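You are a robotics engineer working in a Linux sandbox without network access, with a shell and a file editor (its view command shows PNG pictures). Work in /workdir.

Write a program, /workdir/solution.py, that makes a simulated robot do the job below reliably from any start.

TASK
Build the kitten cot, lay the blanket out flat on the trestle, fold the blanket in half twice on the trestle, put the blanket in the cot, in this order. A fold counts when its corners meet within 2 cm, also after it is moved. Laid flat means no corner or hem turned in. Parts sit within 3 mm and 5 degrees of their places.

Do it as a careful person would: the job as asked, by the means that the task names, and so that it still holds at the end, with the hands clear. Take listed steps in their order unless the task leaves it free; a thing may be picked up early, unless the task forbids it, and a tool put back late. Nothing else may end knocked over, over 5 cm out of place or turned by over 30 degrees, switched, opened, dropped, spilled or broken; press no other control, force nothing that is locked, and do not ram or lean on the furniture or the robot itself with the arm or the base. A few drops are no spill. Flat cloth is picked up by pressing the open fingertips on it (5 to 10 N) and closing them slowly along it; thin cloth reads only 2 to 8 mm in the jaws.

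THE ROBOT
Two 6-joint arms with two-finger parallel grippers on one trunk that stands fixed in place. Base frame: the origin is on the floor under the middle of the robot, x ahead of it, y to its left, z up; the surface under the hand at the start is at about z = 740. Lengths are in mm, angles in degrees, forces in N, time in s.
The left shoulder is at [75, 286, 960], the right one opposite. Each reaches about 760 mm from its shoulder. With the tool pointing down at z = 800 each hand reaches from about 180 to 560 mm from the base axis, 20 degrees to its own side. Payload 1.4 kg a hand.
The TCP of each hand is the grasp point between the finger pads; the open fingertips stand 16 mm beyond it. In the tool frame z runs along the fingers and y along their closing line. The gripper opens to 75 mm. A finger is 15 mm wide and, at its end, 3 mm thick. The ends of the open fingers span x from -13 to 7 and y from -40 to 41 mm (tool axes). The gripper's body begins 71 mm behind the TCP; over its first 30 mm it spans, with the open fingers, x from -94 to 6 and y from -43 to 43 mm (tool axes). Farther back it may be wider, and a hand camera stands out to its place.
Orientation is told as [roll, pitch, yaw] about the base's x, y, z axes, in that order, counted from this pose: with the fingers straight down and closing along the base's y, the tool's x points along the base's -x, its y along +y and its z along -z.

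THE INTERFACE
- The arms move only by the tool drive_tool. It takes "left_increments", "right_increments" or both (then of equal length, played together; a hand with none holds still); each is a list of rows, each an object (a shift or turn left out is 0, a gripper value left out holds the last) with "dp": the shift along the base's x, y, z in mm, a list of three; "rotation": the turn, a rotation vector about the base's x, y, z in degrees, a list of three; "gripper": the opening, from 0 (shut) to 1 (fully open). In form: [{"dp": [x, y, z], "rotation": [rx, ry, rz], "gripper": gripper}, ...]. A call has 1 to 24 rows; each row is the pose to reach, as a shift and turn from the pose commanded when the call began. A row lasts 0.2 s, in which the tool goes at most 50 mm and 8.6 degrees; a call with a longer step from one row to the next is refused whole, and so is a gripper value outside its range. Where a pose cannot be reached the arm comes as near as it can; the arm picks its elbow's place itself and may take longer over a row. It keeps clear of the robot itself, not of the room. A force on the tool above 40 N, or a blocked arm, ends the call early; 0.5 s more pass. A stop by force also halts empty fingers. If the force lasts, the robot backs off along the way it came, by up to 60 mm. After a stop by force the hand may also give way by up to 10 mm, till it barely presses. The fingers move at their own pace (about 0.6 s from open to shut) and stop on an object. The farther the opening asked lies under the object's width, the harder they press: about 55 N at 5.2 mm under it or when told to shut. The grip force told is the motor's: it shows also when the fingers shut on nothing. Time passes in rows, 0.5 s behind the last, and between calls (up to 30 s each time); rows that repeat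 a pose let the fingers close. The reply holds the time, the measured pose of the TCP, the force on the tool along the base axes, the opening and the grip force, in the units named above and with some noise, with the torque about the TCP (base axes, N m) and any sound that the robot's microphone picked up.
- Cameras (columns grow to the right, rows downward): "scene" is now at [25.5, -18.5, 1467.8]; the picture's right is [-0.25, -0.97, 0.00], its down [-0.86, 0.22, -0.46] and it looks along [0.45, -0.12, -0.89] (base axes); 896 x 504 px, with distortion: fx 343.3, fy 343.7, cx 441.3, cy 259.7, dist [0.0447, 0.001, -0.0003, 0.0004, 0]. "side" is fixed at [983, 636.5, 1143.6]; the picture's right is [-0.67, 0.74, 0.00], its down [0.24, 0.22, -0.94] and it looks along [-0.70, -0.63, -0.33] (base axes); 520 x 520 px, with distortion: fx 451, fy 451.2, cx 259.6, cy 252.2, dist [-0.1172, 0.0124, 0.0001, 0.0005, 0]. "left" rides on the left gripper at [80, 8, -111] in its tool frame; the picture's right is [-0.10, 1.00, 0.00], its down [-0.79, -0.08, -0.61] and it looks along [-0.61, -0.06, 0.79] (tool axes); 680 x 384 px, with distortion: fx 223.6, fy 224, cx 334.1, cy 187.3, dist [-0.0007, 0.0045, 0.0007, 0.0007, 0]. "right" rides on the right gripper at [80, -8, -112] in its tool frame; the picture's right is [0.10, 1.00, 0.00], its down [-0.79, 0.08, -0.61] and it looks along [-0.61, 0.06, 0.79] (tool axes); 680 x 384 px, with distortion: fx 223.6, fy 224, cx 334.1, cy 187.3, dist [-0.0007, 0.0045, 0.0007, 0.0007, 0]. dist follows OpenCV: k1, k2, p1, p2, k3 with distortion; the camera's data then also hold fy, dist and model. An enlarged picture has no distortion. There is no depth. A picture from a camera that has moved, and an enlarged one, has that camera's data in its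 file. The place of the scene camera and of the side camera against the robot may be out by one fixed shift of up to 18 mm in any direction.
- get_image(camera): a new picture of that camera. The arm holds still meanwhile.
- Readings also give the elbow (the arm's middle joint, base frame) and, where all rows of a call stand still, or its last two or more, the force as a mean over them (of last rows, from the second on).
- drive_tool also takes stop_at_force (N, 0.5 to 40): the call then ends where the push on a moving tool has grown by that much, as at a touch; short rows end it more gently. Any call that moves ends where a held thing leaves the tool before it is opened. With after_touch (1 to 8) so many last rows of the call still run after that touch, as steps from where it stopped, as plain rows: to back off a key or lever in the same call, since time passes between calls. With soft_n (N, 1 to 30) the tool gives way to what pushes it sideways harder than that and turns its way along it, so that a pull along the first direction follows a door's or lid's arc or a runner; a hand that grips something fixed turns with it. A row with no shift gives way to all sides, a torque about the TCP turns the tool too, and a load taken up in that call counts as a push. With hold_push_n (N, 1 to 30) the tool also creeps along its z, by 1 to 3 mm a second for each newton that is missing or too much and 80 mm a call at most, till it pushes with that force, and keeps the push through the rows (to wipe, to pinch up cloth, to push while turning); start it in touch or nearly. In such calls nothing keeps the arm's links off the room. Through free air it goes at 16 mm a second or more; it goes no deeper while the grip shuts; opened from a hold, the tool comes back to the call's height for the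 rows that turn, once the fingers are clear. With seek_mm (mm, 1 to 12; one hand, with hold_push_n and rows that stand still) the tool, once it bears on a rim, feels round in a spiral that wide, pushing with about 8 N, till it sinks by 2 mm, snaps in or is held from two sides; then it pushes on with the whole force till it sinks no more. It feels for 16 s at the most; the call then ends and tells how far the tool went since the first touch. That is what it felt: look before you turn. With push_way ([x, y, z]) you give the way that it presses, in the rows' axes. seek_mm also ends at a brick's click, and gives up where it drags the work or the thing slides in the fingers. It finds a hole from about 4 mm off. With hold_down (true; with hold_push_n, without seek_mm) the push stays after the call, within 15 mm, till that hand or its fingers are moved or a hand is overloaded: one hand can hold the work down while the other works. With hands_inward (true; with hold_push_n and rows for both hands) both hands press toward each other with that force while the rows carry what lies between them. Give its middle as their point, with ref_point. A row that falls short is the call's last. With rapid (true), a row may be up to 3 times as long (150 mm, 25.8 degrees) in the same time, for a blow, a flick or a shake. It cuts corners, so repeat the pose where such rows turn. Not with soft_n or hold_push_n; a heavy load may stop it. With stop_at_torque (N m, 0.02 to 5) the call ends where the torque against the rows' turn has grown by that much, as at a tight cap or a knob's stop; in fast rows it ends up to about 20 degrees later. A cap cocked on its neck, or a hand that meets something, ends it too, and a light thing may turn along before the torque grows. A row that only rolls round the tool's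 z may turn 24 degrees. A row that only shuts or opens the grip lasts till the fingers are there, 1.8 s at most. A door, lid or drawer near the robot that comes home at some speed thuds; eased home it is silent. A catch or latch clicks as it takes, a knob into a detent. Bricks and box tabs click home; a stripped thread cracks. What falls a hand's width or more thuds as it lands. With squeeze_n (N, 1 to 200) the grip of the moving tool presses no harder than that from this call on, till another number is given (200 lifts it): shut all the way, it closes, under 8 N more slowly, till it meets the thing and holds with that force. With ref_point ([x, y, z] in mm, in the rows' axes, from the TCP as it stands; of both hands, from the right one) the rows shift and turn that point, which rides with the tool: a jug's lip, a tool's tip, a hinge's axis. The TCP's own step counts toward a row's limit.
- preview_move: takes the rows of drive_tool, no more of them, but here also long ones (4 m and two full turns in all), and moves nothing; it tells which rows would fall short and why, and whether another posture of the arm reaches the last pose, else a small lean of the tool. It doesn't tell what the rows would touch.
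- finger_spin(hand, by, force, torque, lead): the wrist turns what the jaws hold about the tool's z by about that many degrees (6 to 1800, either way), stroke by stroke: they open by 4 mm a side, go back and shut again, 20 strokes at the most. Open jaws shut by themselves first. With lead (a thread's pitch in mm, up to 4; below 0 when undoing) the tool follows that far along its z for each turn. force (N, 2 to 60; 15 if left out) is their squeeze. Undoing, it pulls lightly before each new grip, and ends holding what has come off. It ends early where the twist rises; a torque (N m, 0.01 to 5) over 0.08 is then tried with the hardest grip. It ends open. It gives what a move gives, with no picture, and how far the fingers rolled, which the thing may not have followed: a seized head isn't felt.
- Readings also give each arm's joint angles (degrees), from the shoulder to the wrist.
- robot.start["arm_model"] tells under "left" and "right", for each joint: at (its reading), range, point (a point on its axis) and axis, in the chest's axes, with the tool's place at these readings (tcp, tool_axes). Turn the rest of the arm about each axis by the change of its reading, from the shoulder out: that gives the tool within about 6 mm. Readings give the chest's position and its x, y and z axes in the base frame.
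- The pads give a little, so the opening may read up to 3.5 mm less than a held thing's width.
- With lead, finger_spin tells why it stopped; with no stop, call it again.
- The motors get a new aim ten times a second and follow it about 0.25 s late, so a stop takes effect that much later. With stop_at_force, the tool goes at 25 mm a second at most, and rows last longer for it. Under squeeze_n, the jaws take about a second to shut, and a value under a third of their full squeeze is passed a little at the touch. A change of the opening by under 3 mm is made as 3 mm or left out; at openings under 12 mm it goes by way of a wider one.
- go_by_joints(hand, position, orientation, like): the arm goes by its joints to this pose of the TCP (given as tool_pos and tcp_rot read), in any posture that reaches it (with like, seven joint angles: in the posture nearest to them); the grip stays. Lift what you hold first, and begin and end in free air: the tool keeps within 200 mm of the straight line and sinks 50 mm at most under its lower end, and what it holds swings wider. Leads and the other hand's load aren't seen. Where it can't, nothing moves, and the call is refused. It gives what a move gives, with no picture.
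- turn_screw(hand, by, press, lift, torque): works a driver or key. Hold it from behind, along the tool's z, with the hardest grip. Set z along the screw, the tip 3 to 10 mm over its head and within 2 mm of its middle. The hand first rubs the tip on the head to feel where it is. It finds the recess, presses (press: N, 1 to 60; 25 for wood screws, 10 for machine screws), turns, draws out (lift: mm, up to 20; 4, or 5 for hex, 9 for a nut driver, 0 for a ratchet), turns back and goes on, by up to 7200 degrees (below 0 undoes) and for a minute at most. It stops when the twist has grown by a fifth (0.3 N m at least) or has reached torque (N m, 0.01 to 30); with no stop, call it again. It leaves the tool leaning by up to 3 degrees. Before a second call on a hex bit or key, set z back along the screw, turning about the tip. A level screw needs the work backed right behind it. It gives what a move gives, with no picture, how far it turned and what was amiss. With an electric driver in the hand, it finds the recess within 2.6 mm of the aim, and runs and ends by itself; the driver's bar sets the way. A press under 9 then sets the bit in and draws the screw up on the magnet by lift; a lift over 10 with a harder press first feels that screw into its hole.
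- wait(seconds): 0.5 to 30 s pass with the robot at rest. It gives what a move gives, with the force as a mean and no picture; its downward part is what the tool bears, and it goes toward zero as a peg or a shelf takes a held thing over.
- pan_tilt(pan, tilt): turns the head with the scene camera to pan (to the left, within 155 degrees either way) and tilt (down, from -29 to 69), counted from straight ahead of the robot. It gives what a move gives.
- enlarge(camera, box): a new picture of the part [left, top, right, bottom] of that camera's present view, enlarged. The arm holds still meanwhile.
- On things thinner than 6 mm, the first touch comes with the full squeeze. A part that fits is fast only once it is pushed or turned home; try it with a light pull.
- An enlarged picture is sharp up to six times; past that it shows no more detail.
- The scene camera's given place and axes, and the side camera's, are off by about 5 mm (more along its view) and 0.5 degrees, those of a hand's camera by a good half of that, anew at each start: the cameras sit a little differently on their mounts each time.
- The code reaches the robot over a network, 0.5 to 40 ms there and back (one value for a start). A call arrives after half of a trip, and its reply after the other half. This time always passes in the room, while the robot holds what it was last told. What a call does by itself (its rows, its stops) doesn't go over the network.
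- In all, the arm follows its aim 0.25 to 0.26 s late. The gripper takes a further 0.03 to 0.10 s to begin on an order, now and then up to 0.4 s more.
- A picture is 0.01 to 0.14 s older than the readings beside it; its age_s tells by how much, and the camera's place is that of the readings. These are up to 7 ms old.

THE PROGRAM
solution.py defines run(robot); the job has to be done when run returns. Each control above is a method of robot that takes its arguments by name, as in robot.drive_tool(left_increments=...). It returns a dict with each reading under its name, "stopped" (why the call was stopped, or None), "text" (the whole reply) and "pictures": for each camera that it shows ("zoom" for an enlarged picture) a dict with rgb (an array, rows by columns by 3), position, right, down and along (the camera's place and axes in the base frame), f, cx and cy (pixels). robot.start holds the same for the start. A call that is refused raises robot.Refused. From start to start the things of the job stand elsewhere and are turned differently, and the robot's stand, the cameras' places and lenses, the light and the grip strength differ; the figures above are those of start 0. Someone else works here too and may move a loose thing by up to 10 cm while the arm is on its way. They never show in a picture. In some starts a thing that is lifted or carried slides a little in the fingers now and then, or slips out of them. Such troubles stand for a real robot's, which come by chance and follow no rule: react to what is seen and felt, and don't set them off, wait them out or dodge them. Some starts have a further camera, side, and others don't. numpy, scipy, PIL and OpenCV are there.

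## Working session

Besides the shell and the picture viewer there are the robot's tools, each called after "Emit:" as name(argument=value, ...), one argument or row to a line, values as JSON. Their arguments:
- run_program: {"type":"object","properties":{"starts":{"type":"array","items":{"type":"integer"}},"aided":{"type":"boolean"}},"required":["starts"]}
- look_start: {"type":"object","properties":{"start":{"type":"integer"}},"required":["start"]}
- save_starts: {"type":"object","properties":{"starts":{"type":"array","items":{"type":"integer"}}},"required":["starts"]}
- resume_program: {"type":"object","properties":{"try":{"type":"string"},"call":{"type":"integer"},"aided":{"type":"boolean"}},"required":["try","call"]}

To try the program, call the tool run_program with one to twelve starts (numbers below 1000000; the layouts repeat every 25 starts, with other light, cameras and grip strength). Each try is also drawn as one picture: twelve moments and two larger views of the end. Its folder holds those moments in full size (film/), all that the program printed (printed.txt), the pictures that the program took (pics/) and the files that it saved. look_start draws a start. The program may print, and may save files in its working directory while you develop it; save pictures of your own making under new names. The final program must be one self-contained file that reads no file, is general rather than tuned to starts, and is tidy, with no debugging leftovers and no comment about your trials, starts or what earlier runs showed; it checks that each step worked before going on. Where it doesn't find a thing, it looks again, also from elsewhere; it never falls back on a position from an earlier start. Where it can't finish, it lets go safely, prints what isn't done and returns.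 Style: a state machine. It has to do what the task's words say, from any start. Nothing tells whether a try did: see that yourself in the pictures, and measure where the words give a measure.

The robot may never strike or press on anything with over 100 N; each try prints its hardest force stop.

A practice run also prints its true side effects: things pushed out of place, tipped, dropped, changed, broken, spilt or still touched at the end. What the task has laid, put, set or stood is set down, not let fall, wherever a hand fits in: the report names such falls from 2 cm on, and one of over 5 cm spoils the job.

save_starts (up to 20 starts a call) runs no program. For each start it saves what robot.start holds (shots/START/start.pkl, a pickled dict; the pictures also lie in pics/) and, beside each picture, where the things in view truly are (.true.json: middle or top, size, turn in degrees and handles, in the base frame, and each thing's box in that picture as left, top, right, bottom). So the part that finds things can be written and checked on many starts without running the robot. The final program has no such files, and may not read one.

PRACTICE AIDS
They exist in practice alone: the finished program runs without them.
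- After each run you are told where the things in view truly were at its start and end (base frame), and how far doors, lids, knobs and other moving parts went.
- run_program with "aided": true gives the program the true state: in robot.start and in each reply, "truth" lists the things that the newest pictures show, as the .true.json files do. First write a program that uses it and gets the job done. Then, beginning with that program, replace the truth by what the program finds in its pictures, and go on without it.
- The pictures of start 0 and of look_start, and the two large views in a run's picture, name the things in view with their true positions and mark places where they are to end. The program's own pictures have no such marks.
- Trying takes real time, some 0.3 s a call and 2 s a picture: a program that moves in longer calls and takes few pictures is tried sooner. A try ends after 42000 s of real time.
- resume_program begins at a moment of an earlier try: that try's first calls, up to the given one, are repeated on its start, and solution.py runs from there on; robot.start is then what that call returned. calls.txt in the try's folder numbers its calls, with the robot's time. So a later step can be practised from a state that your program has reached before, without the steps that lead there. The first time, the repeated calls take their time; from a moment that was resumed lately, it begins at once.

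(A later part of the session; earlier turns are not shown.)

```bash
cd /workdir && du -sh runs/* | sort -h | tail -20; du -sh runs/131_start300/* ; du -sh /workdir/* | sort -h | tail -5; df -h /workdir /tmp
```

```text
96M	runs/126_start207
106M	runs/128_start217
126M	runs/126_start210
128M	runs/127_start118
130M	runs/126_start200
136M	runs/126_start201
136M	runs/126_start212
185M	runs/126_start205
696M	runs/131_start301
834M	runs/131_start324
1007M	runs/131_start318
1.1G	runs/131_start302
1.2G	runs/131_start300
1.4G	runs/131_start305
1.4G	runs/131_start317
1.5G	runs/131_start311
1.8G	runs/131_start307
1.8G	runs/131_start310
1.8G	runs/131_start313
1.9G	runs/131_start323
2.7M	runs/131_start300/calls.pkl
20K	runs/131_start300/calls.txt
18M	runs/131_start300/cp104.pkl
18M	runs/131_start300/cp108.pkl
18M	runs/131_start300/cp126.pkl
18M	runs/131_start300/cp135.pkl
18M	runs/131_start300/cp170.pkl
18M	runs/131_start300/cp174.pkl
18M	runs/131_start300/cp199.pkl
23M	runs/131_start300/cp202.pkl
23M	runs/131_start300/cp316.pkl
23M	runs/131_start300/cp318.pkl
23M	runs/131_start300/cp334.pkl
23M	runs/131_start300/cp336.pkl
23M	runs/131_start300/cp351.pkl
23M	runs/131_start300/cp353.pkl
23M	runs/131_start300/cp369.pkl
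23M	runs/131_start300/cp371.pkl
23M	runs/131_start300/cp387.pkl
23M	runs/131_start300/cp389.pkl
23M	runs/131_start300/cp405.pkl
23M	runs/131_start300/cp407.pkl
23M	runs/131_start300/cp412.pkl
23M	runs/131_start300/cp430.pkl
23M	runs/131_start300/cp432.pkl
23M	runs/131_start300/cp436.pkl
18M	runs/131_start300/cp45.pkl
23M	runs/131_start300/cp552.pkl
23M	runs/131_start300/cp556.pkl
23M	runs/131_start300/cp572.pkl
23M	runs/131_start300/cp574.pkl
23M	runs/131_start300/cp589.pkl
23M	runs/131_start300/cp591.pkl
23M	runs/131_start300/cp595.pkl
18M	runs/131_start300/cp60.pkl
23M	runs/131_start300/cp613.pkl
23M	runs/131_start300/cp615.pkl
23M	runs/131_start300/cp617.pkl
23M	runs/131_start300/cp648.pkl
23M	runs/131_start300/cp650.pkl
23M	runs/131_start300/cp664.pkl
23M	runs/131_start300/cp666.pkl
23M	runs/131_start300/cp681.pkl
23M	runs/131_start300/cp683.pkl
23M	runs/131_start300/cp687.pkl
18M	runs/131_start300/cp70.pkl
23M	runs/131_start300/cp706.pkl
23M	runs/131_start300/cp708.pkl
23M	runs/131_start300/cp712.pkl
23M	runs/131_start300/cp717.pkl
23M	runs/131_start300/cp719.pkl
23M	runs/131_start300/cp729.pkl
23M	runs/131_start300/cp730.pkl
23M	runs/131_start300/cp751.pkl
23M	runs/131_start300/cp757.pkl
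23M	runs/131_start300/cp781.pkl
52K	runs/131_start300/d001_board.jpg
52K	runs/131_start300/d002_board.jpg
56K	runs/131_start300/d003_board.jpg
56K	runs/131_start300/d004_board.jpg
68K	runs/131_start300/d005_board.jpg
68K	runs/131_start300/d006_board.jpg
68K	runs/131_start300/d007_board.jpg
68K	runs/131_start300/d008_board.jpg
68K	runs/131_start300/d009_board.jpg
68K	runs/131_start300/d010_board.jpg
52K	runs/131_start300/d011_board.jpg
56K	runs/131_start300/d012_board.jpg
56K	runs/131_start300/d013_board.jpg
56K	runs/131_start300/d014_board.jpg
60K	runs/131_start300/d015_board.jpg
44K	runs/131_start300/d016_board.jpg
44K	runs/131_start300/d017_board.jpg
44K	runs/131_start300/d018_board.jpg
44K	runs/131_start300/d019_board.jpg
44K	runs/131_start300/d020_board.jpg
44K	runs/131_start300/d021_board.jpg
56K	runs/131_start300/d022_board.jpg
68K	runs/131_start300/d023_blanket.jpg
80K	runs/131_start300/d024_blanket.jpg
76K	runs/131_start300/d025_blanket.jpg
76K	runs/131_start300/d026_blanket.jpg
72K	runs/131_start300/d027_blanket.jpg
76K	runs/131_start300/d028_blanket.jpg
72K	runs/131_start300/d029_blanket.jpg
80K	runs/131_start300/d030_blanket.jpg
76K	runs/131_start300/d031_blanket.jpg
80K	runs/131_start300/d032_blanket.jpg
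76K	runs/131_start300/d033_blanket.jpg
80K	runs/131_start300/d034_blanket.jpg
76K	runs/131_start300/d035_blanket.jpg
84K	runs/131_start300/d036_blanket.jpg
76K	runs/131_start300/d037_blanket.jpg
84K	runs/131_start300/d038_blanket.jpg
76K	runs/131_start300/d039_blanket.jpg
80K	runs/131_start300/d040_blanket.jpg
68K	runs/131_start300/d041_blanket.jpg
64K	runs/131_start300/d042_blanket.jpg
12K	runs/131_start300/d043_layers.jpg
8.0K	runs/131_start300/d044_layers.jpg
76K	runs/131_start300/d045_blanket.jpg
76K	runs/131_start300/d046_blanket.jpg
60K	runs/131_start300/d047_blanket.jpg
12K	runs/131_start300/d048_layers.jpg
84K	runs/131_start300/d049_blanket.jpg
76K	runs/131_start300/d050_blanket.jpg
76K	runs/131_start300/d051_blanket.jpg
76K	runs/131_start300/d052_blanket.jpg
76K	runs/131_start300/d053_blanket.jpg
76K	runs/131_start300/d054_blanket.jpg
84K	runs/131_start300/d055_blanket.jpg
68K	runs/131_start300/d056_blanket.jpg
80K	runs/131_start300/d057_blanket.jpg
76K	runs/131_start300/d058_blanket.jpg
80K	runs/131_start300/d059_blanket.jpg
68K	runs/131_start300/d060_blanket.jpg
64K	runs/131_start300/d061_blanket.jpg
12K	runs/131_start300/d062_layers.jpg
8.0K	runs/131_start300/d063_layers.jpg
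76K	runs/131_start300/d064_blanket.jpg
84K	runs/131_start300/d065_blanket.jpg
60K	runs/131_start300/d066_blanket.jpg
12K	runs/131_start300/d067_layers.jpg
80K	runs/131_start300/d068_blanket.jpg
80K	runs/131_start300/d069_blanket.jpg
76K	runs/131_start300/d070_blanket.jpg
84K	runs/131_start300/d071_blanket.jpg
76K	runs/131_start300/d072_blanket.jpg
80K	runs/131_start300/d073_blanket.jpg
68K	runs/131_start300/d074_blanket.jpg
64K	runs/131_start300/d075_blanket.jpg
12K	runs/131_start300/d076_layers.jpg
12K	runs/131_start300/d077_layers.jpg
72K	runs/131_start300/d078_blanket.jpg
76K	runs/131_start300/d079_blanket.jpg
60K	runs/131_start300/d080_blanket.jpg
12K	runs/131_start300/d081_layers.jpg
12K	runs/131_start300/d082_layers.jpg
60K	runs/131_start300/d083_blanket.jpg
72K	runs/131_start300/d084_blanket.jpg
36K	runs/131_start300/d085_taken.jpg
64K	runs/131_start300/d086_blanket.jpg
64K	runs/131_start300/d087_blanket.jpg
12K	runs/131_start300/d088_layers.jpg
12K	runs/131_start300/d089_layers.jpg
68K	runs/131_start300/d090_blanket.jpg
3.1M	runs/131_start300/film
1.5M	runs/131_start300/film.png
44K	runs/131_start300/log.txt
16K	runs/131_start300/o202.pkl
24K	runs/131_start300/o212.pkl
20K	runs/131_start300/o229.pkl
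20K	runs/131_start300/o244.pkl
16K	runs/131_start300/o260.pkl
20K	runs/131_start300/o277.pkl
16K	runs/131_start300/o296.pkl
24K	runs/131_start300/o314.pkl
20K	runs/131_start300/o318.pkl
24K	runs/131_start300/o332.pkl
24K	runs/131_start300/o336.pkl
24K	runs/131_start300/o349.pkl
24K	runs/131_start300/o353.pkl
28K	runs/131_start300/o367.pkl
24K	runs/131_start300/o371.pkl
24K	runs/131_start300/o385.pkl
24K	runs/131_start300/o389.pkl
24K	runs/131_start300/o396.pkl
24K	runs/131_start300/o398.pkl
20K	runs/131_start300/o407.pkl
20K	runs/131_start300/o419.pkl
20K	runs/131_start300/o423.pkl
12K	runs/131_start300/o432.pkl
28K	runs/131_start300/o448.pkl
20K	runs/131_start300/o464.pkl
16K	runs/131_start300/o479.pkl
20K	runs/131_start300/o495.pkl
20K	runs/131_start300/o513.pkl
16K	runs/131_start300/o534.pkl
24K	runs/131_start300/o550.pkl
20K	runs/131_start300/o556.pkl
24K	runs/131_start300/o570.pkl
24K	runs/131_start300/o574.pkl
24K	runs/131_start300/o580.pkl
24K	runs/131_start300/o582.pkl
20K	runs/131_start300/o591.pkl
20K	runs/131_start300/o602.pkl
28K	runs/131_start300/o606.pkl
12K	runs/131_start300/o615.pkl
24K	runs/131_start300/o631.pkl
24K	runs/131_start300/o646.pkl
20K	runs/131_start300/o650.pkl
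28K	runs/131_start300/o662.pkl
24K	runs/131_start300/o666.pkl
24K	runs/131_start300/o672.pkl
24K	runs/131_start300/o674.pkl
20K	runs/131_start300/o683.pkl
12K	runs/131_start300/o694.pkl
20K	runs/131_start300/o699.pkl
12K	runs/131_start300/o708.pkl
12K	runs/131_start300/o719.pkl
12K	runs/131_start300/o730.pkl
12K	runs/131_start300/o751.pkl
12K	runs/131_start300/o752.pkl
12K	runs/131_start300/o781.pkl
0	runs/131_start300/printed.txt
1.0M	runs/131_start300/q0409.pkl
1.0M	runs/131_start300/q0412.pkl
1.0M	runs/131_start300/q0436.pkl
1.0M	runs/131_start300/q0593.pkl
1.0M	runs/131_start300/q0595.pkl
1.0M	runs/131_start300/q0617.pkl
1.0M	runs/131_start300/q0685.pkl
1.0M	runs/131_start300/q0687.pkl
1.0M	runs/131_start300/q0710.pkl
1.0M	runs/131_start300/q0712.pkl
1.0M	runs/131_start300/q0755.pkl
1.0M	runs/131_start300/q0757.pkl
4.0K	runs/131_start300/solution.py
156K	runs/131_start300/src.txt
3.6M	runs/131_start300/start.pkl
1.8M	runs/131_start300/z0407.pkl
1.8M	runs/131_start300/z0432.pkl
1.8M	runs/131_start300/z0591.pkl
1.8M	runs/131_start300/z0615.pkl
1.8M	runs/131_start300/z0683.pkl
1.8M	runs/131_start300/z0708.pkl
1.8M	runs/131_start300/z0751.pkl
1.8M	runs/131_start300/z0781.pkl
1.0M	/workdir/dev
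1.8M	/workdir/start0
3.4M	/workdir/bak
213M	/workdir/shots
20G	/workdir/runs
Filesystem      Size  Used Avail Use% Mounted on
/dev/vda        252G   22G   60G  27% /
/dev/vda        252G   22G   60G  27% /
```

```bash
cd /workdir && grep -n "def solids" -B3 -A8 /tmp/final.py; grep -n "support\b" /tmp/final.py | head -20; awk '/def find_rack/,/return/' /tmp/final.py | grep -n score; awk '/def drag_cot/{f=1} f{print; n++} n>32{exit}' /tmp/final.py;  awk '/def pass_on/{f=1} f{print; n++} n>32{exit}' /tmp/final.py; awk '/def lay_in/{f=1} f{print; n++} n>40{exit}' /tmp/final.py; awk 'length>140{print FILENAME":"NR": "$0}' /tmp/final.py
```

```text
448-            nearest = np.minimum(nearest, norm(np.maximum(beyond, 0)) + np.minimum(beyond.max(-1), 0))
449-        return nearest
450-
451:    def solids(self):
452-        return [apply(pose, corners) for pose, corners in self.items]
453-
454-
455-BEAM = block((-100, 160), (-402, 402), (840, 900))
456-BODY = [block((-100, 175), (-415, 415), (822, 912)), block((-90, 0), (-45, 45), (0, 1600)), block((-90, 80), (-80, 100), (1430, 1600))]
457-TABLE_TOP = Boxes([(np.eye(4), block((-2000, 2000), (-2000, 2000), (0, TABLE_Z)))])
458-FINGER_BALLS = np.array([(0, 2, 11, 5), (-5, 3, -2, 8), (-5, 6, -24, 11), (-28, 5, -20, 9),
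459-                         (-8, 11, -48, 14), (-45, 11, -46, 14), (-82, 11, -52, 14)], float)
365:    change, support = np.zeros(len(spread)), 0.0
393:        support = np.mean((weights > 0.3) & (np.abs(misses(change)) < 1.5))
396:    return moved(change), support
955:        seen, support = fit_shape([(picture, wooden(picture), COT)], self.cot, (25, 8), (1, 6), solids, 1.0)
956:        if support < 0.5:
974:        pose, support = fit_shape(views, guess, (24, 6), loose, swelling=1.0)
976:            if support < 0.87:
978:                pose, support = max((pose, support), fit_shape(views, tipped, (14, 6), loose, swelling=1.0), key=lambda fit: fit[1])
979:        return pose if support > (0.68 if lookout else 0.55) else None
1047:                guess, support = fit_shape([(picture, wooden(picture), COT)], guess, (reach, 10),
1049:                best = max(best, (support, guess), key=lambda found: found[0])
1050:                if support > 0.8:
1070:            pose, support = fit_shape([(view, colourless(view), LEAFLET)], pose, (40, 12), STANDING)
1087:        pose, support = fit_shape([(picture, colourless(picture), parts)], pose, (14, 5), ((0.2, 0.2, 4), (15, 15, 1)))
1088:        if support > 0.55:
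1091:        return support > 0.55
1111:            guess, support = fit_shape([(picture, wooden(picture), EMPTY_RACK)], guess, (24, 8), STANDING)
1112:            if support > 0.45:
1123:        pose, support = fit_shape([(picture, dark_grey(picture), parts)], pose, (reach,), (3, 8),
1125:        pose, support = fit_shape([(picture, dark_grey(picture), parts)], pose, (reach / 2, 5), (3, 8),
    def drag_cot(self, cost_of, count, longest=100):
        """Slides the cot by a rail to the pose of least cost that one pull can bring it to."""
        rig, scene = self.rig, self.scene
        holds, slides = drags(self.rng, count, longest)
        fits = self.free_for_cot(scene.cot @ slides[:, 1:], 8).all(1) & (scene.body.distance(apply(scene.cot, holds)) > 85)
        if self.spared is not None:
            fits &= norm(holds - self.spared) > 150
        holds, slides, best = holds[fits], slides[fits], (np.inf, None, None)
        costs = np.array([cost_of(end) for end in scene.cot @ slides[:, -1]])
        for i, hand in itertools.product(np.argsort(costs)[:600], set(HANDS) - {self.holder}):
            if costs[i] >= best[0]:
                break
            grasps = frame(turn(EZ, 90), holds[i]) @ plate_grasps([0], [0], range(-60, 61, 10))
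            poses = scene.cot @ slides[i][:, None] @ grasps
            digging = poses[0, :, :3, 2] @ unit(poses[-1, 0, :3, 3] - poses[0, 0, :3, 3])
            strains = (strain(rig, hand, poses[0], scene.boxes("blanket"), margin=0)
                       + strain(rig, hand, np.r_[poses, poses @ STAND_OFF], scene.boxes("cot", "blanket", *scene.seated)).max(0)
                       + (1 + grasps[:, 2, 2]) + 20 * np.maximum(digging, 0) ** 2)
            if costs[i] + 0.3 * strains.min() < best[0]:
                best = costs[i] + 0.3 * strains.min(), hand, poses[:, np.argmin(strains)]
        cost, hand, poses = best
        if not np.isfinite(cost):
            raise Trouble("the cot can't be brought within reach")
        goal = poses[-1] @ inverse(poses[0]) @ scene.cot
        scene.make_way(hand, poses)
        self.approach(hand, poses[0])
        before = scene.cot
        scene.find_cot()
        if apart(before, scene.cot)[0] < 5 and self.take(hand, poses[0], ON_RAIL):
            try:
                rig.move({hand: poses[1:]}, pace=0.25)
                rig.settle([hand], 4, 2)
            finally:
    def pass_on(self, name, allowed):
        rig, scene, giver, taker = self.rig, self.scene, self.holder, OTHER[self.holder]
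        cost, _, place, grip = self.meeting(name, giver, self.grip[None], np.zeros(1))
        if self.meeting_costs(name, place[None], {giver: self.grip[None], taker: grip[None]})[0] > allowed:
            raise Trouble("the hands can't meet")
        scene.make_way(giver, [place @ self.grip])
        rig.travel({giver: place @ self.grip}, scene.boxes())
        self.watch(name)
        rig.move({giver: place @ self.grip}, bias=rig.sag([giver]))
        self.approach(taker, place @ grip)
        self.watch(name)
        place = rig.pose(giver) @ inverse(self.grip)
        if not self.take(taker, place @ grip, ON_BOARD):
            raise Trouble("the other hand missed the %s" % name)
        self.hold(name, taker, self.grip @ inverse(rig.pose(giver)) @ rig.pose(taker))
        self.release(giver)
        scene.rest([giver], 2)

    def feet(self, name):
        """How far the two ends of the held board's foot are from their places, in the cot's axes."""
        pose = inverse(self.scene.cot @ SEATS[name]) @ self.rig.pose(self.holder) @ inverse(self.grip)
        return apply(pose, FOOT_ENDS) - FOOT_ENDS

    def post_lookout(self, name):
        """Puts the free hand where its camera sees the foot of the held board and both posts."""
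        rig, scene, hand = self.rig, self.scene, OTHER[self.holder]
        seat, view = scene.cot @ SEATS[name], rig.hand_views[hand]
        marks = apply(seat, FOOT_MARKS * (1, 1, 2) + ENTRY * EZ)
        fingers = hand_balls(75.0)[len(HAND_BALLS):]
        open_view = (~shade(view, (fingers[:, :3], fingers[:, 3]), 4)).view(np.uint8)
        joints = self.rng.uniform((-45, -10, 25, -70, -70, -100), (45, 85, 140, 75, 70, 100), (60000, 6))
        joints[:, 0] += heading(seat[:3, 3] - ARM_BASE[hand])
        tools = tool_pose(hand, joints)
    def lay_in(self, transfer):
        cloth, rig, cot = self.cloth, self.rig, self.scene.cot
        cloth.carry(transfer.descent(cot), pace=0.4)
        out = heading(transfer.bed(cot)[:3, 0]) + 180
        cloth.let_go({hand: 15 * toward(out + slant) for hand, slant in transfer.slants.items()})
        return apply(inverse(cot) @ transfer.bed(cot), transfer.holds["right"])


# ---------------------------------------------------------------- the job

class State(enum.Enum):
    """The steps of the job in their order, each with the number of times that it may be begun."""

    SURVEY = "find the things", 3
    FETCH_BOARD = "take the boards from the rack", 10
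    PASS_BOARD = "pass the boards from hand to hand", 16
    INSERT_BOARD = "slide the boards into the cot's posts", 10
    CHECK_BOARD = "check that the boards are seated", 10
    MAKE_ROOM = "make room for the blanket", 30
    SPREAD = "lay the blanket out flat", 70
    FOLD_ONCE = "fold the blanket in half", 44
    CHECK_HALF = "check that the corners of the first fold meet", 44
    FOLD_TWICE = "fold the blanket in half again", 34
    CHECK_QUARTER = "check that the corners of the second fold meet", 34
    DRAW_COT_NEAR = "draw the cot up to the blanket", 34
    TUCK_IN = "put the blanket in the cot", 20
    CHECK_BED = "check that the blanket lies folded in the cot", 20
    TIDY_UP = "slide the cot, the rack and the leaflet back", 7
    WITHDRAW = "take the hands clear", 3
    INSPECT = "see how the blanket lies", 300
    DONE = "", 0

    def __init__(self, task, attempts):
        self.task, self.attempts = task, attempts


FOLDED = 205, 265
# How a step needs the blanket to lie: its size, and how far the sides and the corners may be from that.
NEEDS = {State.FOLD_ONCE: ((392, 515), 14, 13), **dict.fromkeys((State.CHECK_HALF, State.FOLD_TWICE), ((200, 525), 30, 30)),
         **dict.fromkeys((State.CHECK_QUARTER, State.DRAW_COT_NEAR, State.TUCK_IN), (FOLDED, 40, 35))}
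# Corners meet when they are seen this near. The second fold pushes the inner layer out, so the first must leave it this far short.
/tmp/final.py:907:         things = ((moved.get(name, getattr(self, name)), part) for name, part in (("cot", COT_RIM), ("rack", RACK), ("leaflet", LEAFLET[0])))
/tmp/final.py:1040:                 guess, _ = search_shape(self.rig.look(), COT, self.evidence("wood", () if self.seated else ("white", "cloth"), self.behind_leaflet()),
/tmp/final.py:1108:                 guess, _ = search_shape(self.rig.look(), EMPTY_RACK, self.evidence("wood", ("white", "cloth"), [apply(self.cot, np.concatenate(COT))]),
/tmp/final.py:1546:             strains = strain(rig, hand, np.r_[poses, poses @ STAND_OFF], scene.boxes("rack", "blanket", *BOARDS), 50).max(0) + RIB_GRASPS[:, 2, 2]
/tmp/final.py:1793:         self.bring(name, [tilted(end, 5 + 6 * misses, 6 * share - 26, 5 - 27 * share, (0, (6 + 9 * misses) * sway)) for share, sway in WIGGLE]
/tmp/final.py:1937:                 Station(self.point + self.up * EZ, self.closing, last, self.care, pinching(last), 20, 2, self.back / 2, 0, flips=self.flips)]
/tmp/final.py:2243:                     - np.interp(norm(corner.point - hold), (380, 450, 520, 600), (1, 0, 0, 1)) * (1.2 if high else 4.5) - doubt * (hand == newer))
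/tmp/final.py:2381:             stations[hand][-1].shown = np.concatenate([np.linspace(*self.ends.values(), 3) - (self.drag + back) * toward(self.way) for back in (0, 30, 90)])
/tmp/final.py:2450:         return min((cot @ frame(turn(EZ, way)) @ shift(10 - self.length / 2, -3, COT_FLOOR) for way in (-90, 90)), key=lambda bed: bed[0, 0])
/tmp/final.py:2514:             costs += strain(rig, hand, poses, self.scene.boxes(), 75, 20) + np.abs(solve_arm(hand, poses)[0] - rig.posture(hand)).max(1) / 100
/tmp/final.py:2565:         self.fold([Fold(outline, np.roll(corners, 1, 0), {"left": side, "right": -side}, 2, drag, self.scene.body) for side in (1, -1)], {1: (8, 0, 0), -1: (-6, -15, 0)})
/tmp/final.py:2790:         return all(self.folder.mismatch(outline, way + angle, 4, ground) < allowed for angle, allowed in ((135, MEETING), (45, MEETING + 25)))
```

```bash
cd /workdir && rm -f runs/131_*/cp*.pkl && df -h . | tail -1 && sed -n 1,700p /tmp/final.py | cut -c1-200 | head -c 29000
```

```text
/dev/vda        252G  6.3G   75G   8% /
"""Builds the kitten cot, spreads the blanket, folds it twice and lays it in the cot."""
import contextlib
import enum
import itertools

import cv2
import numpy as np
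from scipy import ndimage, optimize, signal
from scipy.spatial.transform import Rotation

HANDS = ("left", "right")
SIDE = {"left": 1.0, "right": -1.0}
OTHER = {"left": "right", "right": "left"}
EX, EY, EZ = np.eye(3)
TABLE_Z = 740.0


# ---------------------------------------------------------------- geometry

def unit(v):
    v = np.asarray(v, float)
    return v / np.maximum(np.linalg.norm(v, axis=-1, keepdims=True), 1e-12)


def norm(v):
    return np.linalg.norm(v, axis=-1)


def turn(axis, degrees=1.0):
    return Rotation.from_rotvec(np.radians(degrees) * np.asarray(axis, float)).as_matrix()


def turn_vector(rotation):
    return np.degrees(Rotation.from_matrix(rotation).as_rotvec())


def frame(rotation=np.eye(3), origin=(0, 0, 0)):
    pose = np.zeros(np.broadcast_shapes(np.shape(rotation)[:-2], np.shape(origin)[:-1]) + (4, 4))
    pose[..., :3, :3], pose[..., :3, 3], pose[..., 3, 3] = rotation, origin, 1.0
    return pose


def shift(x, y=None, z=None):
    return frame(origin=x if y is None else (x, y, z))


def inverse(pose):
    return frame(pose[:3, :3].T, -pose[:3, :3].T @ pose[:3, 3])


def apply(pose, points):
    """Carries points by one pose, or by each pose of a stack."""
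    origin = pose[:3, 3] if pose.ndim == 2 else pose[..., None, :3, 3]
    return np.asarray(points, float) @ np.swapaxes(pose[..., :3, :3], -1, -2) + origin


def blend(a, b, share):
    rotation = turn(turn_vector(b[:3, :3] @ a[:3, :3].T), share) @ a[:3, :3]
    return frame(rotation, a[:3, 3] + share * (b[:3, 3] - a[:3, 3]))


def apart(a, b):
    """Distance (mm) and angle (degrees) between two poses."""
    return norm(a[:3, 3] - b[:3, 3]), norm(turn_vector(a[:3, :3] @ b[:3, :3].T))


def heading(v):
    return np.degrees(np.arctan2(v[1], v[0]))


def toward(degrees):
    return np.array([np.cos(np.radians(degrees)), np.sin(np.radians(degrees)), 0.0])


def wrap(degrees):
    return (degrees + 180.0) % 360.0 - 180.0


def at_height(point, z):
    return np.array([point[0], point[1], z], float)


# ---------------------------------------------------------------- arm kinematics

DOWN = np.diag([-1.0, 1.0, -1.0])
ARM_BASE = {hand: np.array([60.0, 300.0 * SIDE[hand], 960.0]) for hand in HANDS}
SHOULDER, UPPER_ARM, FOREARM, WRIST = 20.0, 264.0, np.hypot(245.0, 60.0), 74.0
FOREARM_KINK = np.degrees(np.arctan2(60.0, 245.0))
WRIST_TO_TCP, TIP = np.array([44.0, 0.0, 166.3]), np.array([0.0, 0.0, 15.5])
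JOINT_RANGE = {
    "left": np.array([[-173, 148], [-88, 118], [2, 175], [-88, 88], [-88, 88], [-118, 118.0]]),
    "right": np.array([[-148, 173], [-88, 118], [2, 175], [-88, 88], [-88, 88], [-118, 118.0]]),
}
MOTOR_RANGE = {hand: limits + [(1, -1), (1, -1), (18, -1), (1, -1), (1, -1), (1, -1)]
               for hand, limits in JOINT_RANGE.items()}
MOST_BIAS = np.array([3.0, 4.0, 4.0, 9.0, 9.0, 12.0])


def about(axis, angles):
    """Rotations about one of the three axes, for an array of angles in radians."""
    i, j = (axis + 1) % 3, (axis + 2) % 3
    matrices = np.zeros(np.shape(angles) + (3, 3))
    matrices[..., axis, axis] = 1.0
    matrices[..., i, i] = matrices[..., j, j] = np.cos(angles)
    matrices[..., j, i], matrices[..., i, j] = np.sin(angles), -np.sin(angles)
    return matrices


def arm_points(hand, joints):
    """Shoulder, elbow and the two wrist joints, and the tool's pose, for one posture or many."""
    swing, shoulder, elbow, wrist, bend, roll = np.moveaxis(np.radians(joints), -1, 0)
    plane = about(2, swing)
    points = [ARM_BASE[hand] + SHOULDER * plane[..., 0]]
    for length, angle in ((UPPER_ARM, shoulder), (FOREARM, shoulder + elbow - np.radians(FOREARM_KINK)),
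                          (WRIST, shoulder + elbow + wrist)):
        points.append(points[-1] + length * (plane @ about(1, angle))[..., 2])
    rotation = plane @ about(1, shoulder + elbow + wrist - np.pi) @ about(0, bend) @ about(2, roll) @ DOWN
    return np.stack(points, -2), frame(rotation, points[-1] + rotation @ WRIST_TO_TCP)


def tool_pose(hand, joints):
    return arm_points(hand, joints)[1]


def tip(poses):
    return poses[..., :3, 3] + poses[..., :3, :3] @ TIP


def solve_arm(hand, poses):
    """Joint angles for one tool pose or many, and the slack (degrees) to the nearest limit."""
    rotation = poses[..., :3, :3]
    x, y, z = np.moveaxis(poses[..., :3, 3] - rotation @ WRIST_TO_TCP - ARM_BASE[hand], -1, 0)
    swing = np.arctan2(y, x)
    c, s = np.cos(swing)[..., None], np.sin(swing)[..., None]
    m = rotation @ DOWN
    ahead, across = c * m[..., 0, :] + s * m[..., 1, :], c * m[..., 1, :] - s * m[..., 0, :]
    pitch = np.arctan2(ahead[..., 2], m[..., 2, 2])
    bend = -np.arcsin(np.clip(across[..., 2], -1, 1))
    roll = np.arctan2(across[..., 0], across[..., 1])
    out, up = np.hypot(x, y) - SHOULDER + WRIST * np.sin(pitch), z + WRIST * np.cos(pitch)
    span = np.hypot(out, up)
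    knee = np.arccos(np.clip((span ** 2 - UPPER_ARM ** 2 - FOREARM ** 2) / (2 * UPPER_ARM * FOREARM), -1, 1))
    shoulder = np.arctan2(out, up) - np.arctan2(FOREARM * np.sin(knee), UPPER_ARM + FOREARM * np.cos(knee))
    elbow = knee + np.radians(FOREARM_KINK)
    joints = np.degrees(np.stack([swing, shoulder, elbow, pitch + np.pi - shoulder - elbow, bend, roll], -1))
    limits = JOINT_RANGE[hand]
    slack = np.minimum(joints - limits[:, 0], limits[:, 1] - joints).min(-1)
    return joints, np.minimum(slack, (UPPER_ARM + FOREARM - span) / 2.0)


# ---------------------------------------------------------------- pictures

class Picture:
    """A picture with its camera: maps between pixels and the base frame."""

    def __init__(self, data, gains=(1.0, 1.0, 1.0), correction=np.eye(4)):
        self.rgb = np.asarray(data["rgb"], np.float32) * np.float32(gains)
        axes = Rotation.from_matrix(np.array([data["right"], data["down"], data["along"]]).T)
        self.pose = correction @ frame(axes.as_matrix(), data["position"])
        self.focal = np.array([data["f"], data.get("fy", data["f"])], float)
        self.middle = np.array([data["cx"], data["cy"]], float)
        self.lens = np.array(data.get("dist", np.zeros(5)), float)
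        self.size = np.array(self.rgb.shape[1::-1])
        self.hidden = np.zeros(self.rgb.shape[:2], bool)

    @property
    def eye(self):
        return self.pose[:3, 3]

    def _distort(self, p):
        k1, k2, p1, p2, k3 = self.lens
        x, y = p[..., 0], p[..., 1]
        r2 = x * x + y * y
        gain = 1 + r2 * (k1 + r2 * (k2 + r2 * k3))
        return np.stack([x * gain + 2 * p1 * x * y + p2 * (r2 + 2 * x * x),
                         y * gain + 2 * p2 * x * y + p1 * (r2 + 2 * y * y)], -1)

    def pixels(self, points):
        local = (np.asarray(points, float) - self.eye) @ self.pose[:3, :3]
        flat = local[..., :2] / np.maximum(local[..., 2], 0.2 * norm(local[..., :2]) + 1e-6)[..., None]
        return (self._distort(flat) if self.lens.any() else flat) * self.focal + self.middle

    def rays(self, pixels):
        seen = flat = (np.asarray(pixels, float) - self.middle) / self.focal
        for _ in range(8 if self.lens.any() else 0):
            flat = flat + 0.9 * (seen - self._distort(flat))
        return unit(np.concatenate([flat, np.ones(flat.shape[:-1] + (1,))], -1) @ self.pose[:3, :3].T)

    def on_level(self, pixels, z):
        rays = self.rays(pixels)
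        return self.eye + rays * ((z - self.eye[2]) / np.minimum(rays[..., 2], -1e-3))[..., None]

    def raised(self, points, z):
        """The points at a height that look the same as the given ones."""
        return self.on_level(self.pixels(points), z)

    def shows(self, pixels, margin=0):
        return np.all((pixels >= margin) & (pixels <= self.size - 1 - margin), -1)


def sample(image, pixels):
    """Values of an image at fractional pixels of any shape; zero outside."""
    flat = np.asarray(pixels, np.float32).reshape(-1, 2)
    count = len(flat)
    flat = np.concatenate([flat, np.zeros((1024 - count % 1024, 2), np.float32)]).reshape(-1, 1024, 2)
    values = cv2.remap(image, flat, None, cv2.INTER_LINEAR)
    return values.reshape((-1,) + image.shape[2:])[:count].reshape(np.shape(pixels)[:-1] + image.shape[2:])


# ---------------------------------------------------------------- rigid shapes and their outlines

def block(xs, ys, zs):
    return np.array(list(itertools.product(xs, ys, zs)), float)


def plate(outline, thickness=9.0):
    return np.array([(x, y, z) for x, z in outline for y in (-thickness / 2, thickness / 2)], float)


def mirrored(outline):
    return list(outline) + [(-x, z) for x, z in outline]


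COT_FLOOR, POST_TOP, SLOT_Y, BOARD_HALF = 28.0, 85.0, 172.0, 134.0
COT = [block((-136, 136), (-188, 188), (20, COT_FLOOR))] + [
    part * (sx, sy, 1) for sx in (-1, 1) for sy in (-1, 1) for part in (
        block((136, 147), (0, 157), (12, 59)), block((135.5, 149), (156.5, 188), (0, POST_TOP)),
        block((125.5, 136), (156.5, 166), (COT_FLOOR, POST_TOP)),
        block((125.5, 136), (178, 188), (COT_FLOOR, POST_TOP)))]
COT_BOXES = [block((-136, 136), (-188, 188), (0, COT_FLOOR))] + [
    part * (sx, 1, 1) for sx in (-1, 1) for part in (
        block((136, 147), (-157, 157), (0, 59)), block((125.5, 149), (156.5, 188), (0, POST_TOP)),
        block((125.5, 149), (-188, -156.5), (0, POST_TOP)))]
COT_RIM = np.r_[block((-149, 149), np.linspace(-188, 188, 9), [20]), block(np.linspace(-149, 149, 7), (-188, 188), [20])]
BOARDS = {
    "headboard": [plate(mirrored([(133, 0), (134, 5), (134, 61), (84.5, 111), (41, 114), (0, 115.5)]))]
    + [plate([(84.5 * s, 111), (75 * s, 149), (41 * s, 114), (60 * s, 100)]) for s in (-1, 1)],
    "footboard": [plate(mirrored([(133, 0), (134, 5), (134, 61), (67, 67.5), (0, 70)]))],
}
PAW = np.array([0.0, 0.0, 72.0])
SEATS = {"headboard": shift(0, SLOT_Y, COT_FLOOR), "footboard": shift(0, -SLOT_Y, COT_FLOOR)}
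RACK = block((-80, 80), (-47, 47), (0, 26))
EMPTY_RACK = [block((-80, 80), (-47, 47), (0, 6))] + [block((-75, 75), (y - 4, y + 4), (6, 26)) for y in (-35, -15, 15, 35)]
RACK_SLOT = {"headboard": shift(0, 25, 6), "footboard": shift(0, -25, 6)}
LEAFLET = [np.array([(x, y, z) for x in (-210, 210) for y, z in ((0, 0), (3, 0), (133, 265), (136, 265))], float)]
FOOT_LINE, LEAFLET_MIDDLE = block(np.linspace(-210, 210, 15), [0], [0]), 80 * EY


def gripper_shape(hand, gap):
    """The finger ends and the hand camera, and the parts of the hand that may hide them."""
    inner, side = gap / 2 + 0.3, SIDE[hand]
    levels = ((15.4, -5.6, 2.1), (-12.6, -29.4, 7.5), (-28.6, -43.1, 14.5))
    parts = [np.array([(x, s * y, z) for z, back, thickness in pair for x in (back, 5.9)
                       for y in (inner, inner + thickness)])
             for s in (-1, 1) for pair in zip(levels, levels[1:])]
    along, right = unit([-0.61, -0.061 * side, 0.79]), unit([-0.1 * side, 0.995, 0])
    parts.append(block(*[(-10.1, 10.1)] * 3) @ [right, np.cross(along, right), along] + (86.5, 8.2 * side, -121.6))
    rest = [block((-96, 6), (s * inner, s * (inner + 18)), (-55, -27)) for s in (-1, 1)]
    rest += [block((-98, 8), (-inner - 24, inner + 24), (-78, -50)), block((-92, -10), (-33, 33), (-230, -70)),
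             block((-20, 72), (5 * side - 7, 5 * side + 7), (-128, -112))]
    return parts, rest


def tints(rgb, blur=0.8):
    """Log ratios of red and of blue to green, which shade hardly changes."""
    logs = np.log(cv2.GaussianBlur(rgb.astype(np.float32), (0, 0), blur) + 6.0)
    return logs[..., 0] - logs[..., 1], logs[..., 2] - logs[..., 1]


def wooden(picture):
    red, blue = tints(picture.rgb)
    return np.clip(np.minimum(red, -0.1 - blue + np.maximum(0.3 - red, 0)) / 0.5, -0.5, 0.5)


def colourless(picture):
    red, blue = tints(picture.rgb)
    return -np.clip(np.hypot(red - 0.01, 0.5 * (blue + 0.05)) / 0.24, 0.0, 1.0)


def dark_grey(picture):
    plain, light = colourless(picture), cv2.GaussianBlur(picture.rgb[..., 1], (0, 0), 0.8)
    level = np.percentile(light[plain >= np.percentile(plain, 85)], 50)
    return np.minimum(plain, -np.clip((light / level - 1.4) / 0.8, 0.0, 1.0))


def looks(picture):
    """Tints and brightness together, for a grey thing before any background."""
    red, blue = tints(picture.rgb)
    return np.dstack([red, 0.7 * blue, 0.6 * np.log(cv2.GaussianBlur(picture.rgb[..., 1], (0, 0), 0.8) + 20)])


def hull_of(picture, points):
    pixels = np.clip(picture.pixels(points), -1e4, 1e4)
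    order = cv2.convexHull(pixels.astype(np.float32), returnPoints=False).ravel()
    return order, pixels[order]


def within(hull, pixels, margin=0.0):
    edges = np.roll(hull, -1, 0) - hull
    normals = unit(np.stack([edges[:, 1], -edges[:, 0]], 1))
    return (pixels @ normals.T - (hull * normals).sum(1)).max(1) <= margin


def outline(picture, parts, pose, covers=(), spacing=4.0):
    """Points on the visible silhouette of convex parts: in the shape, in the picture, and normals."""
    hulls = [hull_of(picture, apply(pose, part)) for part in parts]
    points, normals = [np.zeros((0, 3))], [np.zeros((0, 2))]
    for part, (order, hull) in zip(parts, hulls):
        for a, b, edge in zip(part[order], part[np.roll(order, -1)], np.roll(hull, -1, 0) - hull):
            count = min(int(norm(edge) / spacing), 300)
            points.append(a + np.outer((np.arange(count) + 0.5) / max(count, 1), b - a))
            normals.append(np.tile(unit([edge[1], -edge[0]]), (count, 1)))
    points, normals = np.concatenate(points), np.concatenate(normals)
    pixels = picture.pixels(apply(pose, points))
    keep = picture.shows(pixels, 3) & (sample(picture.hidden.view(np.uint8), pixels) == 0)
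    for _, hull in hulls:
        keep &= ~within(hull, pixels + 2.0 * normals)
    for cover in covers:
        keep &= ~within(hull_of(picture, cover)[1], pixels, 3.0)
    return points[keep], pixels[keep], normals[keep]


def contrast(image, pixels, normals, width=1.5):
    """The step in an image from outside an outline to inside; for looks, any step that has grey inside."""
    inside = sample(image, pixels - width * normals)
    step = inside - sample(image, pixels + width * normals)
    if image.ndim == 2:
        return step
    size = norm(ndimage.uniform_filter1d(step, 5, axis=0))
    return size / (size + 0.05) * np.clip(1.6 - norm(inside[..., :2] - (0.02, -0.04)) / 0.2, 0, 1) - 0.15


def best_offset(image, pixels, normals, reach):
    """The shift of an outline in the picture that gives it the most contrast."""
    step = max(1.0, reach / 14.0)
    grid = np.mgrid[-reach:reach + 1:step, -reach:reach + 1:step].reshape(2, -1).T
    some = slice(None, None, max(1, len(pixels) // 200))
    scores = contrast(cv2.GaussianBlur(image, (0, 0), 0.6 * step), pixels[some, None] + grid,
                      normals[some, None], 1.0 + step).mean(0)
    return grid[np.argmax(scores * (1 - 0.1 * (norm(grid) / reach) ** 2))]


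def nearest_edges(image, pixels, normals, reach):
    """Distance along each normal to the best edge, and its strength."""
    steps = np.arange(-np.ceil(reach) - 1, np.ceil(reach) + 2)
    response = contrast(image, pixels[:, None] + steps[:, None] * normals[:, None], normals[:, None])
    best = 1 + np.argmax((response * (1 - 0.4 * (steps / steps[-1]) ** 2))[:, 1:-1], 1)
    before, peak, after = (response[np.arange(len(best)), best + i] for i in (-1, 0, 1))
    fraction = np.clip(0.5 * (after - before) / np.maximum(2 * peak - before - after, 1e-3), -1, 1)
    return steps[best] + fraction, peak


def fit_shape(views, pose, reaches, loose, covers=(), swelling=0.01):
    """Refines a shape's pose on its outline in views of (picture, image, parts).

    reaches (mm) say how far off it may be in each round, loose its spread in degrees and mm (own axes),
    swelling by how many pixels blur may widen it. Gives the pose and the share of the outline that lies on an edge.
    """
    centre = np.concatenate(views[0][2]).mean(0)
    spread = np.concatenate([np.broadcast_to(s, 3) for s in loose] + [np.full(len(views), swelling)])

    def moved(change):
        return pose @ frame(turn(change[:3]), centre + change[3:6]) @ shift(-centre)

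    change, support = np.zeros(len(spread)), 0.0
    for stage, share in enumerate((0.5, 0.35, 0.2, 0.1, 0.05, 0.0)):
        matches = []
        for index, (picture, image, parts) in enumerate(views):
            points, pixels, normals = outline(picture, parts, moved(change), covers)
            if len(points) < 10:
                continue
            span = reaches[0] * picture.focal[0] / norm(apply(pose, centre) - picture.eye)
            if stage == 0:
                pixels = pixels + best_offset(image, pixels, normals, span)
            offsets, strength = nearest_edges(image, pixels, normals, 2.0 + share * span)
            weights = np.clip((strength - 0.1) / 0.3, 0, 1) * picture.shows(pixels, 3)
            matches.append((index, picture, points, pixels + offsets[:, None] * normals, normals, weights))
        if not matches:
            return pose, 0.0

        def misses(trial):
            placed = moved(trial)
            return np.concatenate([((picture.pixels(apply(placed, points)) - goals) * normals).sum(1) + trial[6 + index]
                                   for index, picture, points, goals, normals, _ in matches])

        weights = np.concatenate([match[-1] for match in matches])
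        for softness in (8.0, 4.0, 2.0, 1.0, 1.0) if stage else (100.0, 16.0, 8.0, 4.0, 2.0):
            miss = misses(change)
            slopes = np.stack([(misses(change + 0.01 * step) - miss) / 0.01 for step in np.eye(len(change))], 1)
            weighted = slopes.T * (0.2 * weights / (1 + (miss / softness) ** 2))
            change -= np.linalg.solve(weighted @ slopes + np.diag(spread ** -2.0),
                                      weighted @ miss + change / spread ** 2)
        support = np.mean((weights > 0.3) & (np.abs(misses(change)) < 1.5))
    if reaches[1:]:
        return fit_shape(views, moved(change), reaches[1:], loose, covers, swelling)
    return moved(change), support


def fill(picture, solids, scale=1.0):
    """The pixels that convex solids take up."""
    mask = np.zeros((picture.size[::-1] * scale).astype(int), np.uint8)
    for solid in solids:
        cv2.fillConvexPoly(mask, (hull_of(picture, solid)[1] * scale * 8).astype(np.int32), 1, shift=3)
    return mask.view(bool)


def search_shape(picture, parts, evidence, places, yaws):
    """The standing pose in which a shape covers the most evidence, and the mean evidence there."""
    rng = np.random.default_rng(0)
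    sizes = np.array([np.prod(np.sort(np.ptp(part, axis=0))[1:]) for part in parts])
    inner = np.array([rng.dirichlet(np.full(len(parts[i]), 0.15)) @ parts[i]
                      for i in rng.choice(len(parts), 50, p=sizes / sizes.sum())])
    soft = cv2.GaussianBlur(evidence, (0, 0), 1.5)
    scores = np.array([sample(soft, picture.pixels(places[:, None] + inner @ turn(EZ, yaw).T)).mean(1)
                       for yaw in yaws])

    def placed(guess):
        return frame(turn(EZ, guess[2] / 2), at_height(guess, TABLE_Z))

    def covered(guess):
        return evidence[fill(picture, [apply(placed(guess), part) for part in parts])]

    rows, columns = np.unravel_index(np.argsort(-scores, axis=None)[:300], scores.shape)
    guesses = sorted((np.r_[places[j, :2], 2 * yaws[i]] for i, j in zip(rows, columns)),
                     key=lambda guess: -covered(guess).sum())
    best = min((optimize.minimize(lambda guess: -covered(guess).sum(), guess, method="Nelder-Mead", options={
        "initial_simplex": guess + np.r_[np.zeros((1, 3)), 15 * np.eye(3)], "xatol": 0.5, "fatol": 5, "maxfev": 150})
        for guess in guesses[:12:3]), key=lambda result: result.fun).x
    return placed(best), covered(best).sum() / max(len(covered(best)), 1)


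# ---------------------------------------------------------------- clearances

class Boxes:
    """A set of obstacles, each given as a pose and the points that it spans there."""

    def __init__(self, items):
        self.items = list(items)

    def __add__(self, other):
        return Boxes(self.items + other.items)

    def distance(self, points):
        nearest = np.full(np.shape(points)[:-1], 1e3)
        for pose, corners in self.items:
            low, high = corners.min(0), corners.max(0)
            beyond = np.abs(apply(inverse(pose), points) - (low + high) / 2) - (high - low) / 2
            nearest = np.minimum(nearest, norm(np.maximum(beyond, 0)) + np.minimum(beyond.max(-1), 0))
        return nearest

    def solids(self):
        return [apply(pose, corners) for pose, corners in self.items]


BEAM = block((-100, 160), (-402, 402), (840, 900))
BODY = [block((-100, 175), (-415, 415), (822, 912)), block((-90, 0), (-45, 45), (0, 1600)), block((-90, 80), (-80, 100), (1430, 1600))]
TABLE_TOP = Boxes([(np.eye(4), block((-2000, 2000), (-2000, 2000), (0, TABLE_Z)))])
FINGER_BALLS = np.array([(0, 2, 11, 5), (-5, 3, -2, 8), (-5, 6, -24, 11), (-28, 5, -20, 9),
                         (-8, 11, -48, 14), (-45, 11, -46, 14), (-82, 11, -52, 14)], float)
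HAND_BALLS = np.array([(-15, 25, -78, 22), (-15, -25, -78, 22), (-73, 25, -80, 25), (-73, -25, -80, 25),
                       (-44, 0, -115, 34), (-50, 0, -166, 44), (86, 0, -120, 22), (40, 0, -120, 12)], float)
LINK_BALLS = np.array([(0, 0.25, 0, 36), (0, 0.45, 0, 36), (0, 0.65, 0, 38), (0, 0.83, 0, 43), (1, 0, 0, 48),
                       (1, 0.14, 30, 48), (1, 0.28, 48, 52), (1, 0.47, 35, 40), (1, 0.65, 22, 33),
                       (1, 0.82, 11, 33), (2, 0, 0, 45), (2, 0.85, 45, 34)])


def hand_balls(gap):
    return np.concatenate([HAND_BALLS] + [(FINGER_BALLS + (0, gap / 2, 0, 0)) * (1, s, 1, 1) for s in (-1, 1)])


def arm_balls(hand, joints, gap=75.0, load=(), fingers=True):
    """Centres and radii of balls that cover the arm, its hand and a load (balls in the tool's frame)."""
    points, pose = arm_points(hand, joints)
    local = np.r_[hand_balls(gap) if fingers else HAND_BALLS, np.reshape(load, (-1, 4))]
    link, share = LINK_BALLS[:, 0].astype(int), LINK_BALLS[:, 1:2]
    spans = np.diff(points, axis=-2)[..., link, :]
    crooks = np.cross(unit(spans), about(2, np.radians(joints[..., :1]))[..., 1])
    centres = points[..., link, :] + share * spans + LINK_BALLS[:, 2:3] * crooks
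    return np.concatenate([centres, apply(pose, local[:, :3])], -2), np.r_[LINK_BALLS[:, 3], local[:, 3]]


def clearance(balls, boxes):
    return (boxes.distance(balls[0]) - balls[1]).min(-1)


def between(first, second):
    """The least distance between two sets of balls."""
    distances = norm(first[0][..., :, None, :] - second[0][..., None, :, :])
    return (distances - first[1][:, None] - second[1]).min((-1, -2))


def sight(eye, points, balls):
    """For each point, by how much the line of sight to it passes the balls."""
    rays, centres = unit(points - eye), balls[0] - eye
    along = np.clip(rays @ np.swapaxes(centres, -1, -2), 40, norm(points - eye)[..., None])
    return (norm(centres[..., None, :, :] - along[..., None] * rays[..., None, :]) - balls[1]).min(-1)


def shade(picture, balls, grow=0.0):
    """The pixels that balls hide."""
    mask = np.zeros(picture.size[::-1], np.uint8)
    ahead = (balls[0] - picture.eye) @ picture.pose[:3, 2] > balls[1] + grow + 10
    for centre, radius in zip(balls[0][ahead], balls[1][ahead]):
        ray = unit(centre - picture.eye)
        across = unit(np.cross(ray, picture.pose[:3, 0] + 0.01))
        rim = Rotation.from_rotvec(np.outer(np.arange(12) * np.pi / 6, ray)).apply(across * (radius + grow))
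        cv2.fillConvexPoly(mask, hull_of(picture, centre + rim)[1].astype(np.int32), 1)
    return mask.view(bool)


# ---------------------------------------------------------------- the robot


class Trouble(Exception):
    """A step did not work out."""


class Stopped(Trouble):
    """The robot ended a move early."""


class Short(Stopped):
    """An arm did not get all the way."""


class Unseen(Trouble):
    """A thing was not found in the pictures."""


class Calibration:
    """How an arm's readings differ from where it is: a shift, and a zero and a gain for each joint."""

    SPREAD = np.r_[12, 12, 6, 0.5, 0.5, 0.5, 3, 3, 3, np.full(6, 0.008)]
    MIDDLE = np.array([0, 30, 90, 40, 0, 0])

    def __init__(self, hand, values=np.zeros(15)):
        self.hand, self.values = hand, values

    def _error(self, joints):
        return self.values[3:9] + self.values[9:] * (joints - self.MIDDLE)

    def joints(self, told):
        joints = solve_arm(self.hand, shift(self.values[:3]) @ told)[0]
        return joints + self._error(joints)

    def told(self, joints):
        return shift(-self.values[:3]) @ tool_pose(self.hand, joints - self._error(joints))

    def bodies(self, joints):
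        """The arm's balls where they are, and where the robot, which guards its arms by its readings, takes them to be."""
        centres, radii = arm_balls(self.hand, joints - self._error(joints), 50)
        return arm_balls(self.hand, joints, 50), (centres - self.values[:3], radii)


class Rig:
    """Moves the arms to absolute poses and takes pictures, both corrected by what it has measured."""

    ROW_MM, ROW_DEGREES, ROWS = 46.0, 7.8, 24
    STIFFNESS = np.array([80.0, 80.0, 80.0, 10.0, 10.0, 10.0]) * 1000

    def __init__(self, robot):
        self.robot = robot
        self.reading = robot.start
        self.calibration = {hand: Calibration(hand) for hand in HANDS}
        self.bias = unbiased(HANDS)
        self.command = {hand: self.told(hand) for hand in HANDS}
        self.sent, self.goal, self.queue = dict(self.command), dict(self.command), []
        self.opening = {hand: self.gap(hand) for hand in HANDS}
        self.load = {hand: () for hand in HANDS}
        self.gains, self.correction = np.ones(3), np.eye(4)
        self.view = Picture(robot.start["pictures"]["scene"])
        self.hand_views = {hand: Picture(robot.start["pictures"][hand], correction=inverse(self.told(hand)))
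                           for hand in HANDS}

    def told(self, hand):
        rotation = Rotation.from_euler("xyz", self.reading[hand + "_tcp_rot"], True).as_matrix()
        return frame(rotation @ DOWN, self.reading[hand + "_tool_pos"])

    def solve(self, hand, poses):
        joints, slack = solve_arm(hand, poses)
        return joints, np.minimum(slack, solve_arm(hand, self.calibration[hand].told(joints))[1])

    def joints(self, hand):
        return self.calibration[hand].joints(self.told(hand))

    def pose(self, hand):
        return tool_pose(hand, self.joints(hand))

    def gap(self, hand):
        return self.reading[hand + "_finger_gap"]

    def posture(self, hand):
        return solve_arm(hand, self.goal[hand])[0]

    def balls(self, hand):
        return arm_balls(hand, self.posture(hand), self.opening[hand], self.load[hand])

    def lean(self, hand, force):
        """The added bias with which the soft joints push with a force at the fingertips."""
        tips = tip(tool_pose(hand, self.posture(hand) + np.r_[np.zeros((1, 6)), 0.1 * np.eye(6)]))
        return np.degrees((tips[1:] - tips[0]) / np.radians(0.1) @ force / self.STIFFNESS)

    def play(self, paths, grips=None, pace=1.0, bias=None, rows=1, more=False, **options):
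        """Plays joint paths of equal length together, easing in and out.

        grips gives a hand's opening, or its openings spread over the move; bias the joint angles
        by which the command is to lie past the path's end. With more, the move goes out with the next one.
        """
        bias = {hand: (bias or {}).get(hand, self.bias[hand]) for hand in paths}
        motor, effort = {}, 1e-6
        for hand, path in paths.items():
            aims = solve_arm(hand, self.calibration[hand].told(path))[0]
            first = solve_arm(hand, self.command[hand])[0] - aims[0]
            motor[hand] = np.clip(aims + np.linspace(first, bias[hand], len(path)), *MOTOR_RANGE[hand].T)
            poses = tool_pose(hand, motor[hand])
            turns = Rotation.from_matrix(poses[1:, :3, :3] @ poses[:-1, :3, :3].swapaxes(1, 2)).magnitude()
            effort = np.maximum.reduce([effort + 0 * turns, np.degrees(turns) / self.ROW_DEGREES,
                                        norm(np.diff(poses[:, :3, 3], axis=0)) / self.ROW_MM / pace,
                                        np.abs(np.diff(motor[hand], axis=0)).max(1) / 12.0])
        spent = np.r_[0, np.cumsum(effort)]
        rows = max(rows, int(np.ceil(spent[-1] + min(2.0, 1.5 * np.sqrt(spent[-1])))))
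        speeds = np.minimum(np.minimum(np.arange(1, rows + 1), np.arange(rows, 0, -1)), 3)
        while spent[-1] * speeds.max() / speeds.sum() > 1:
            speeds = np.insert(speeds, len(speeds) // 2, speeds.max())
        marks = spent[-1] * np.cumsum(speeds) / speeds.sum()
        rows = [{} 
```

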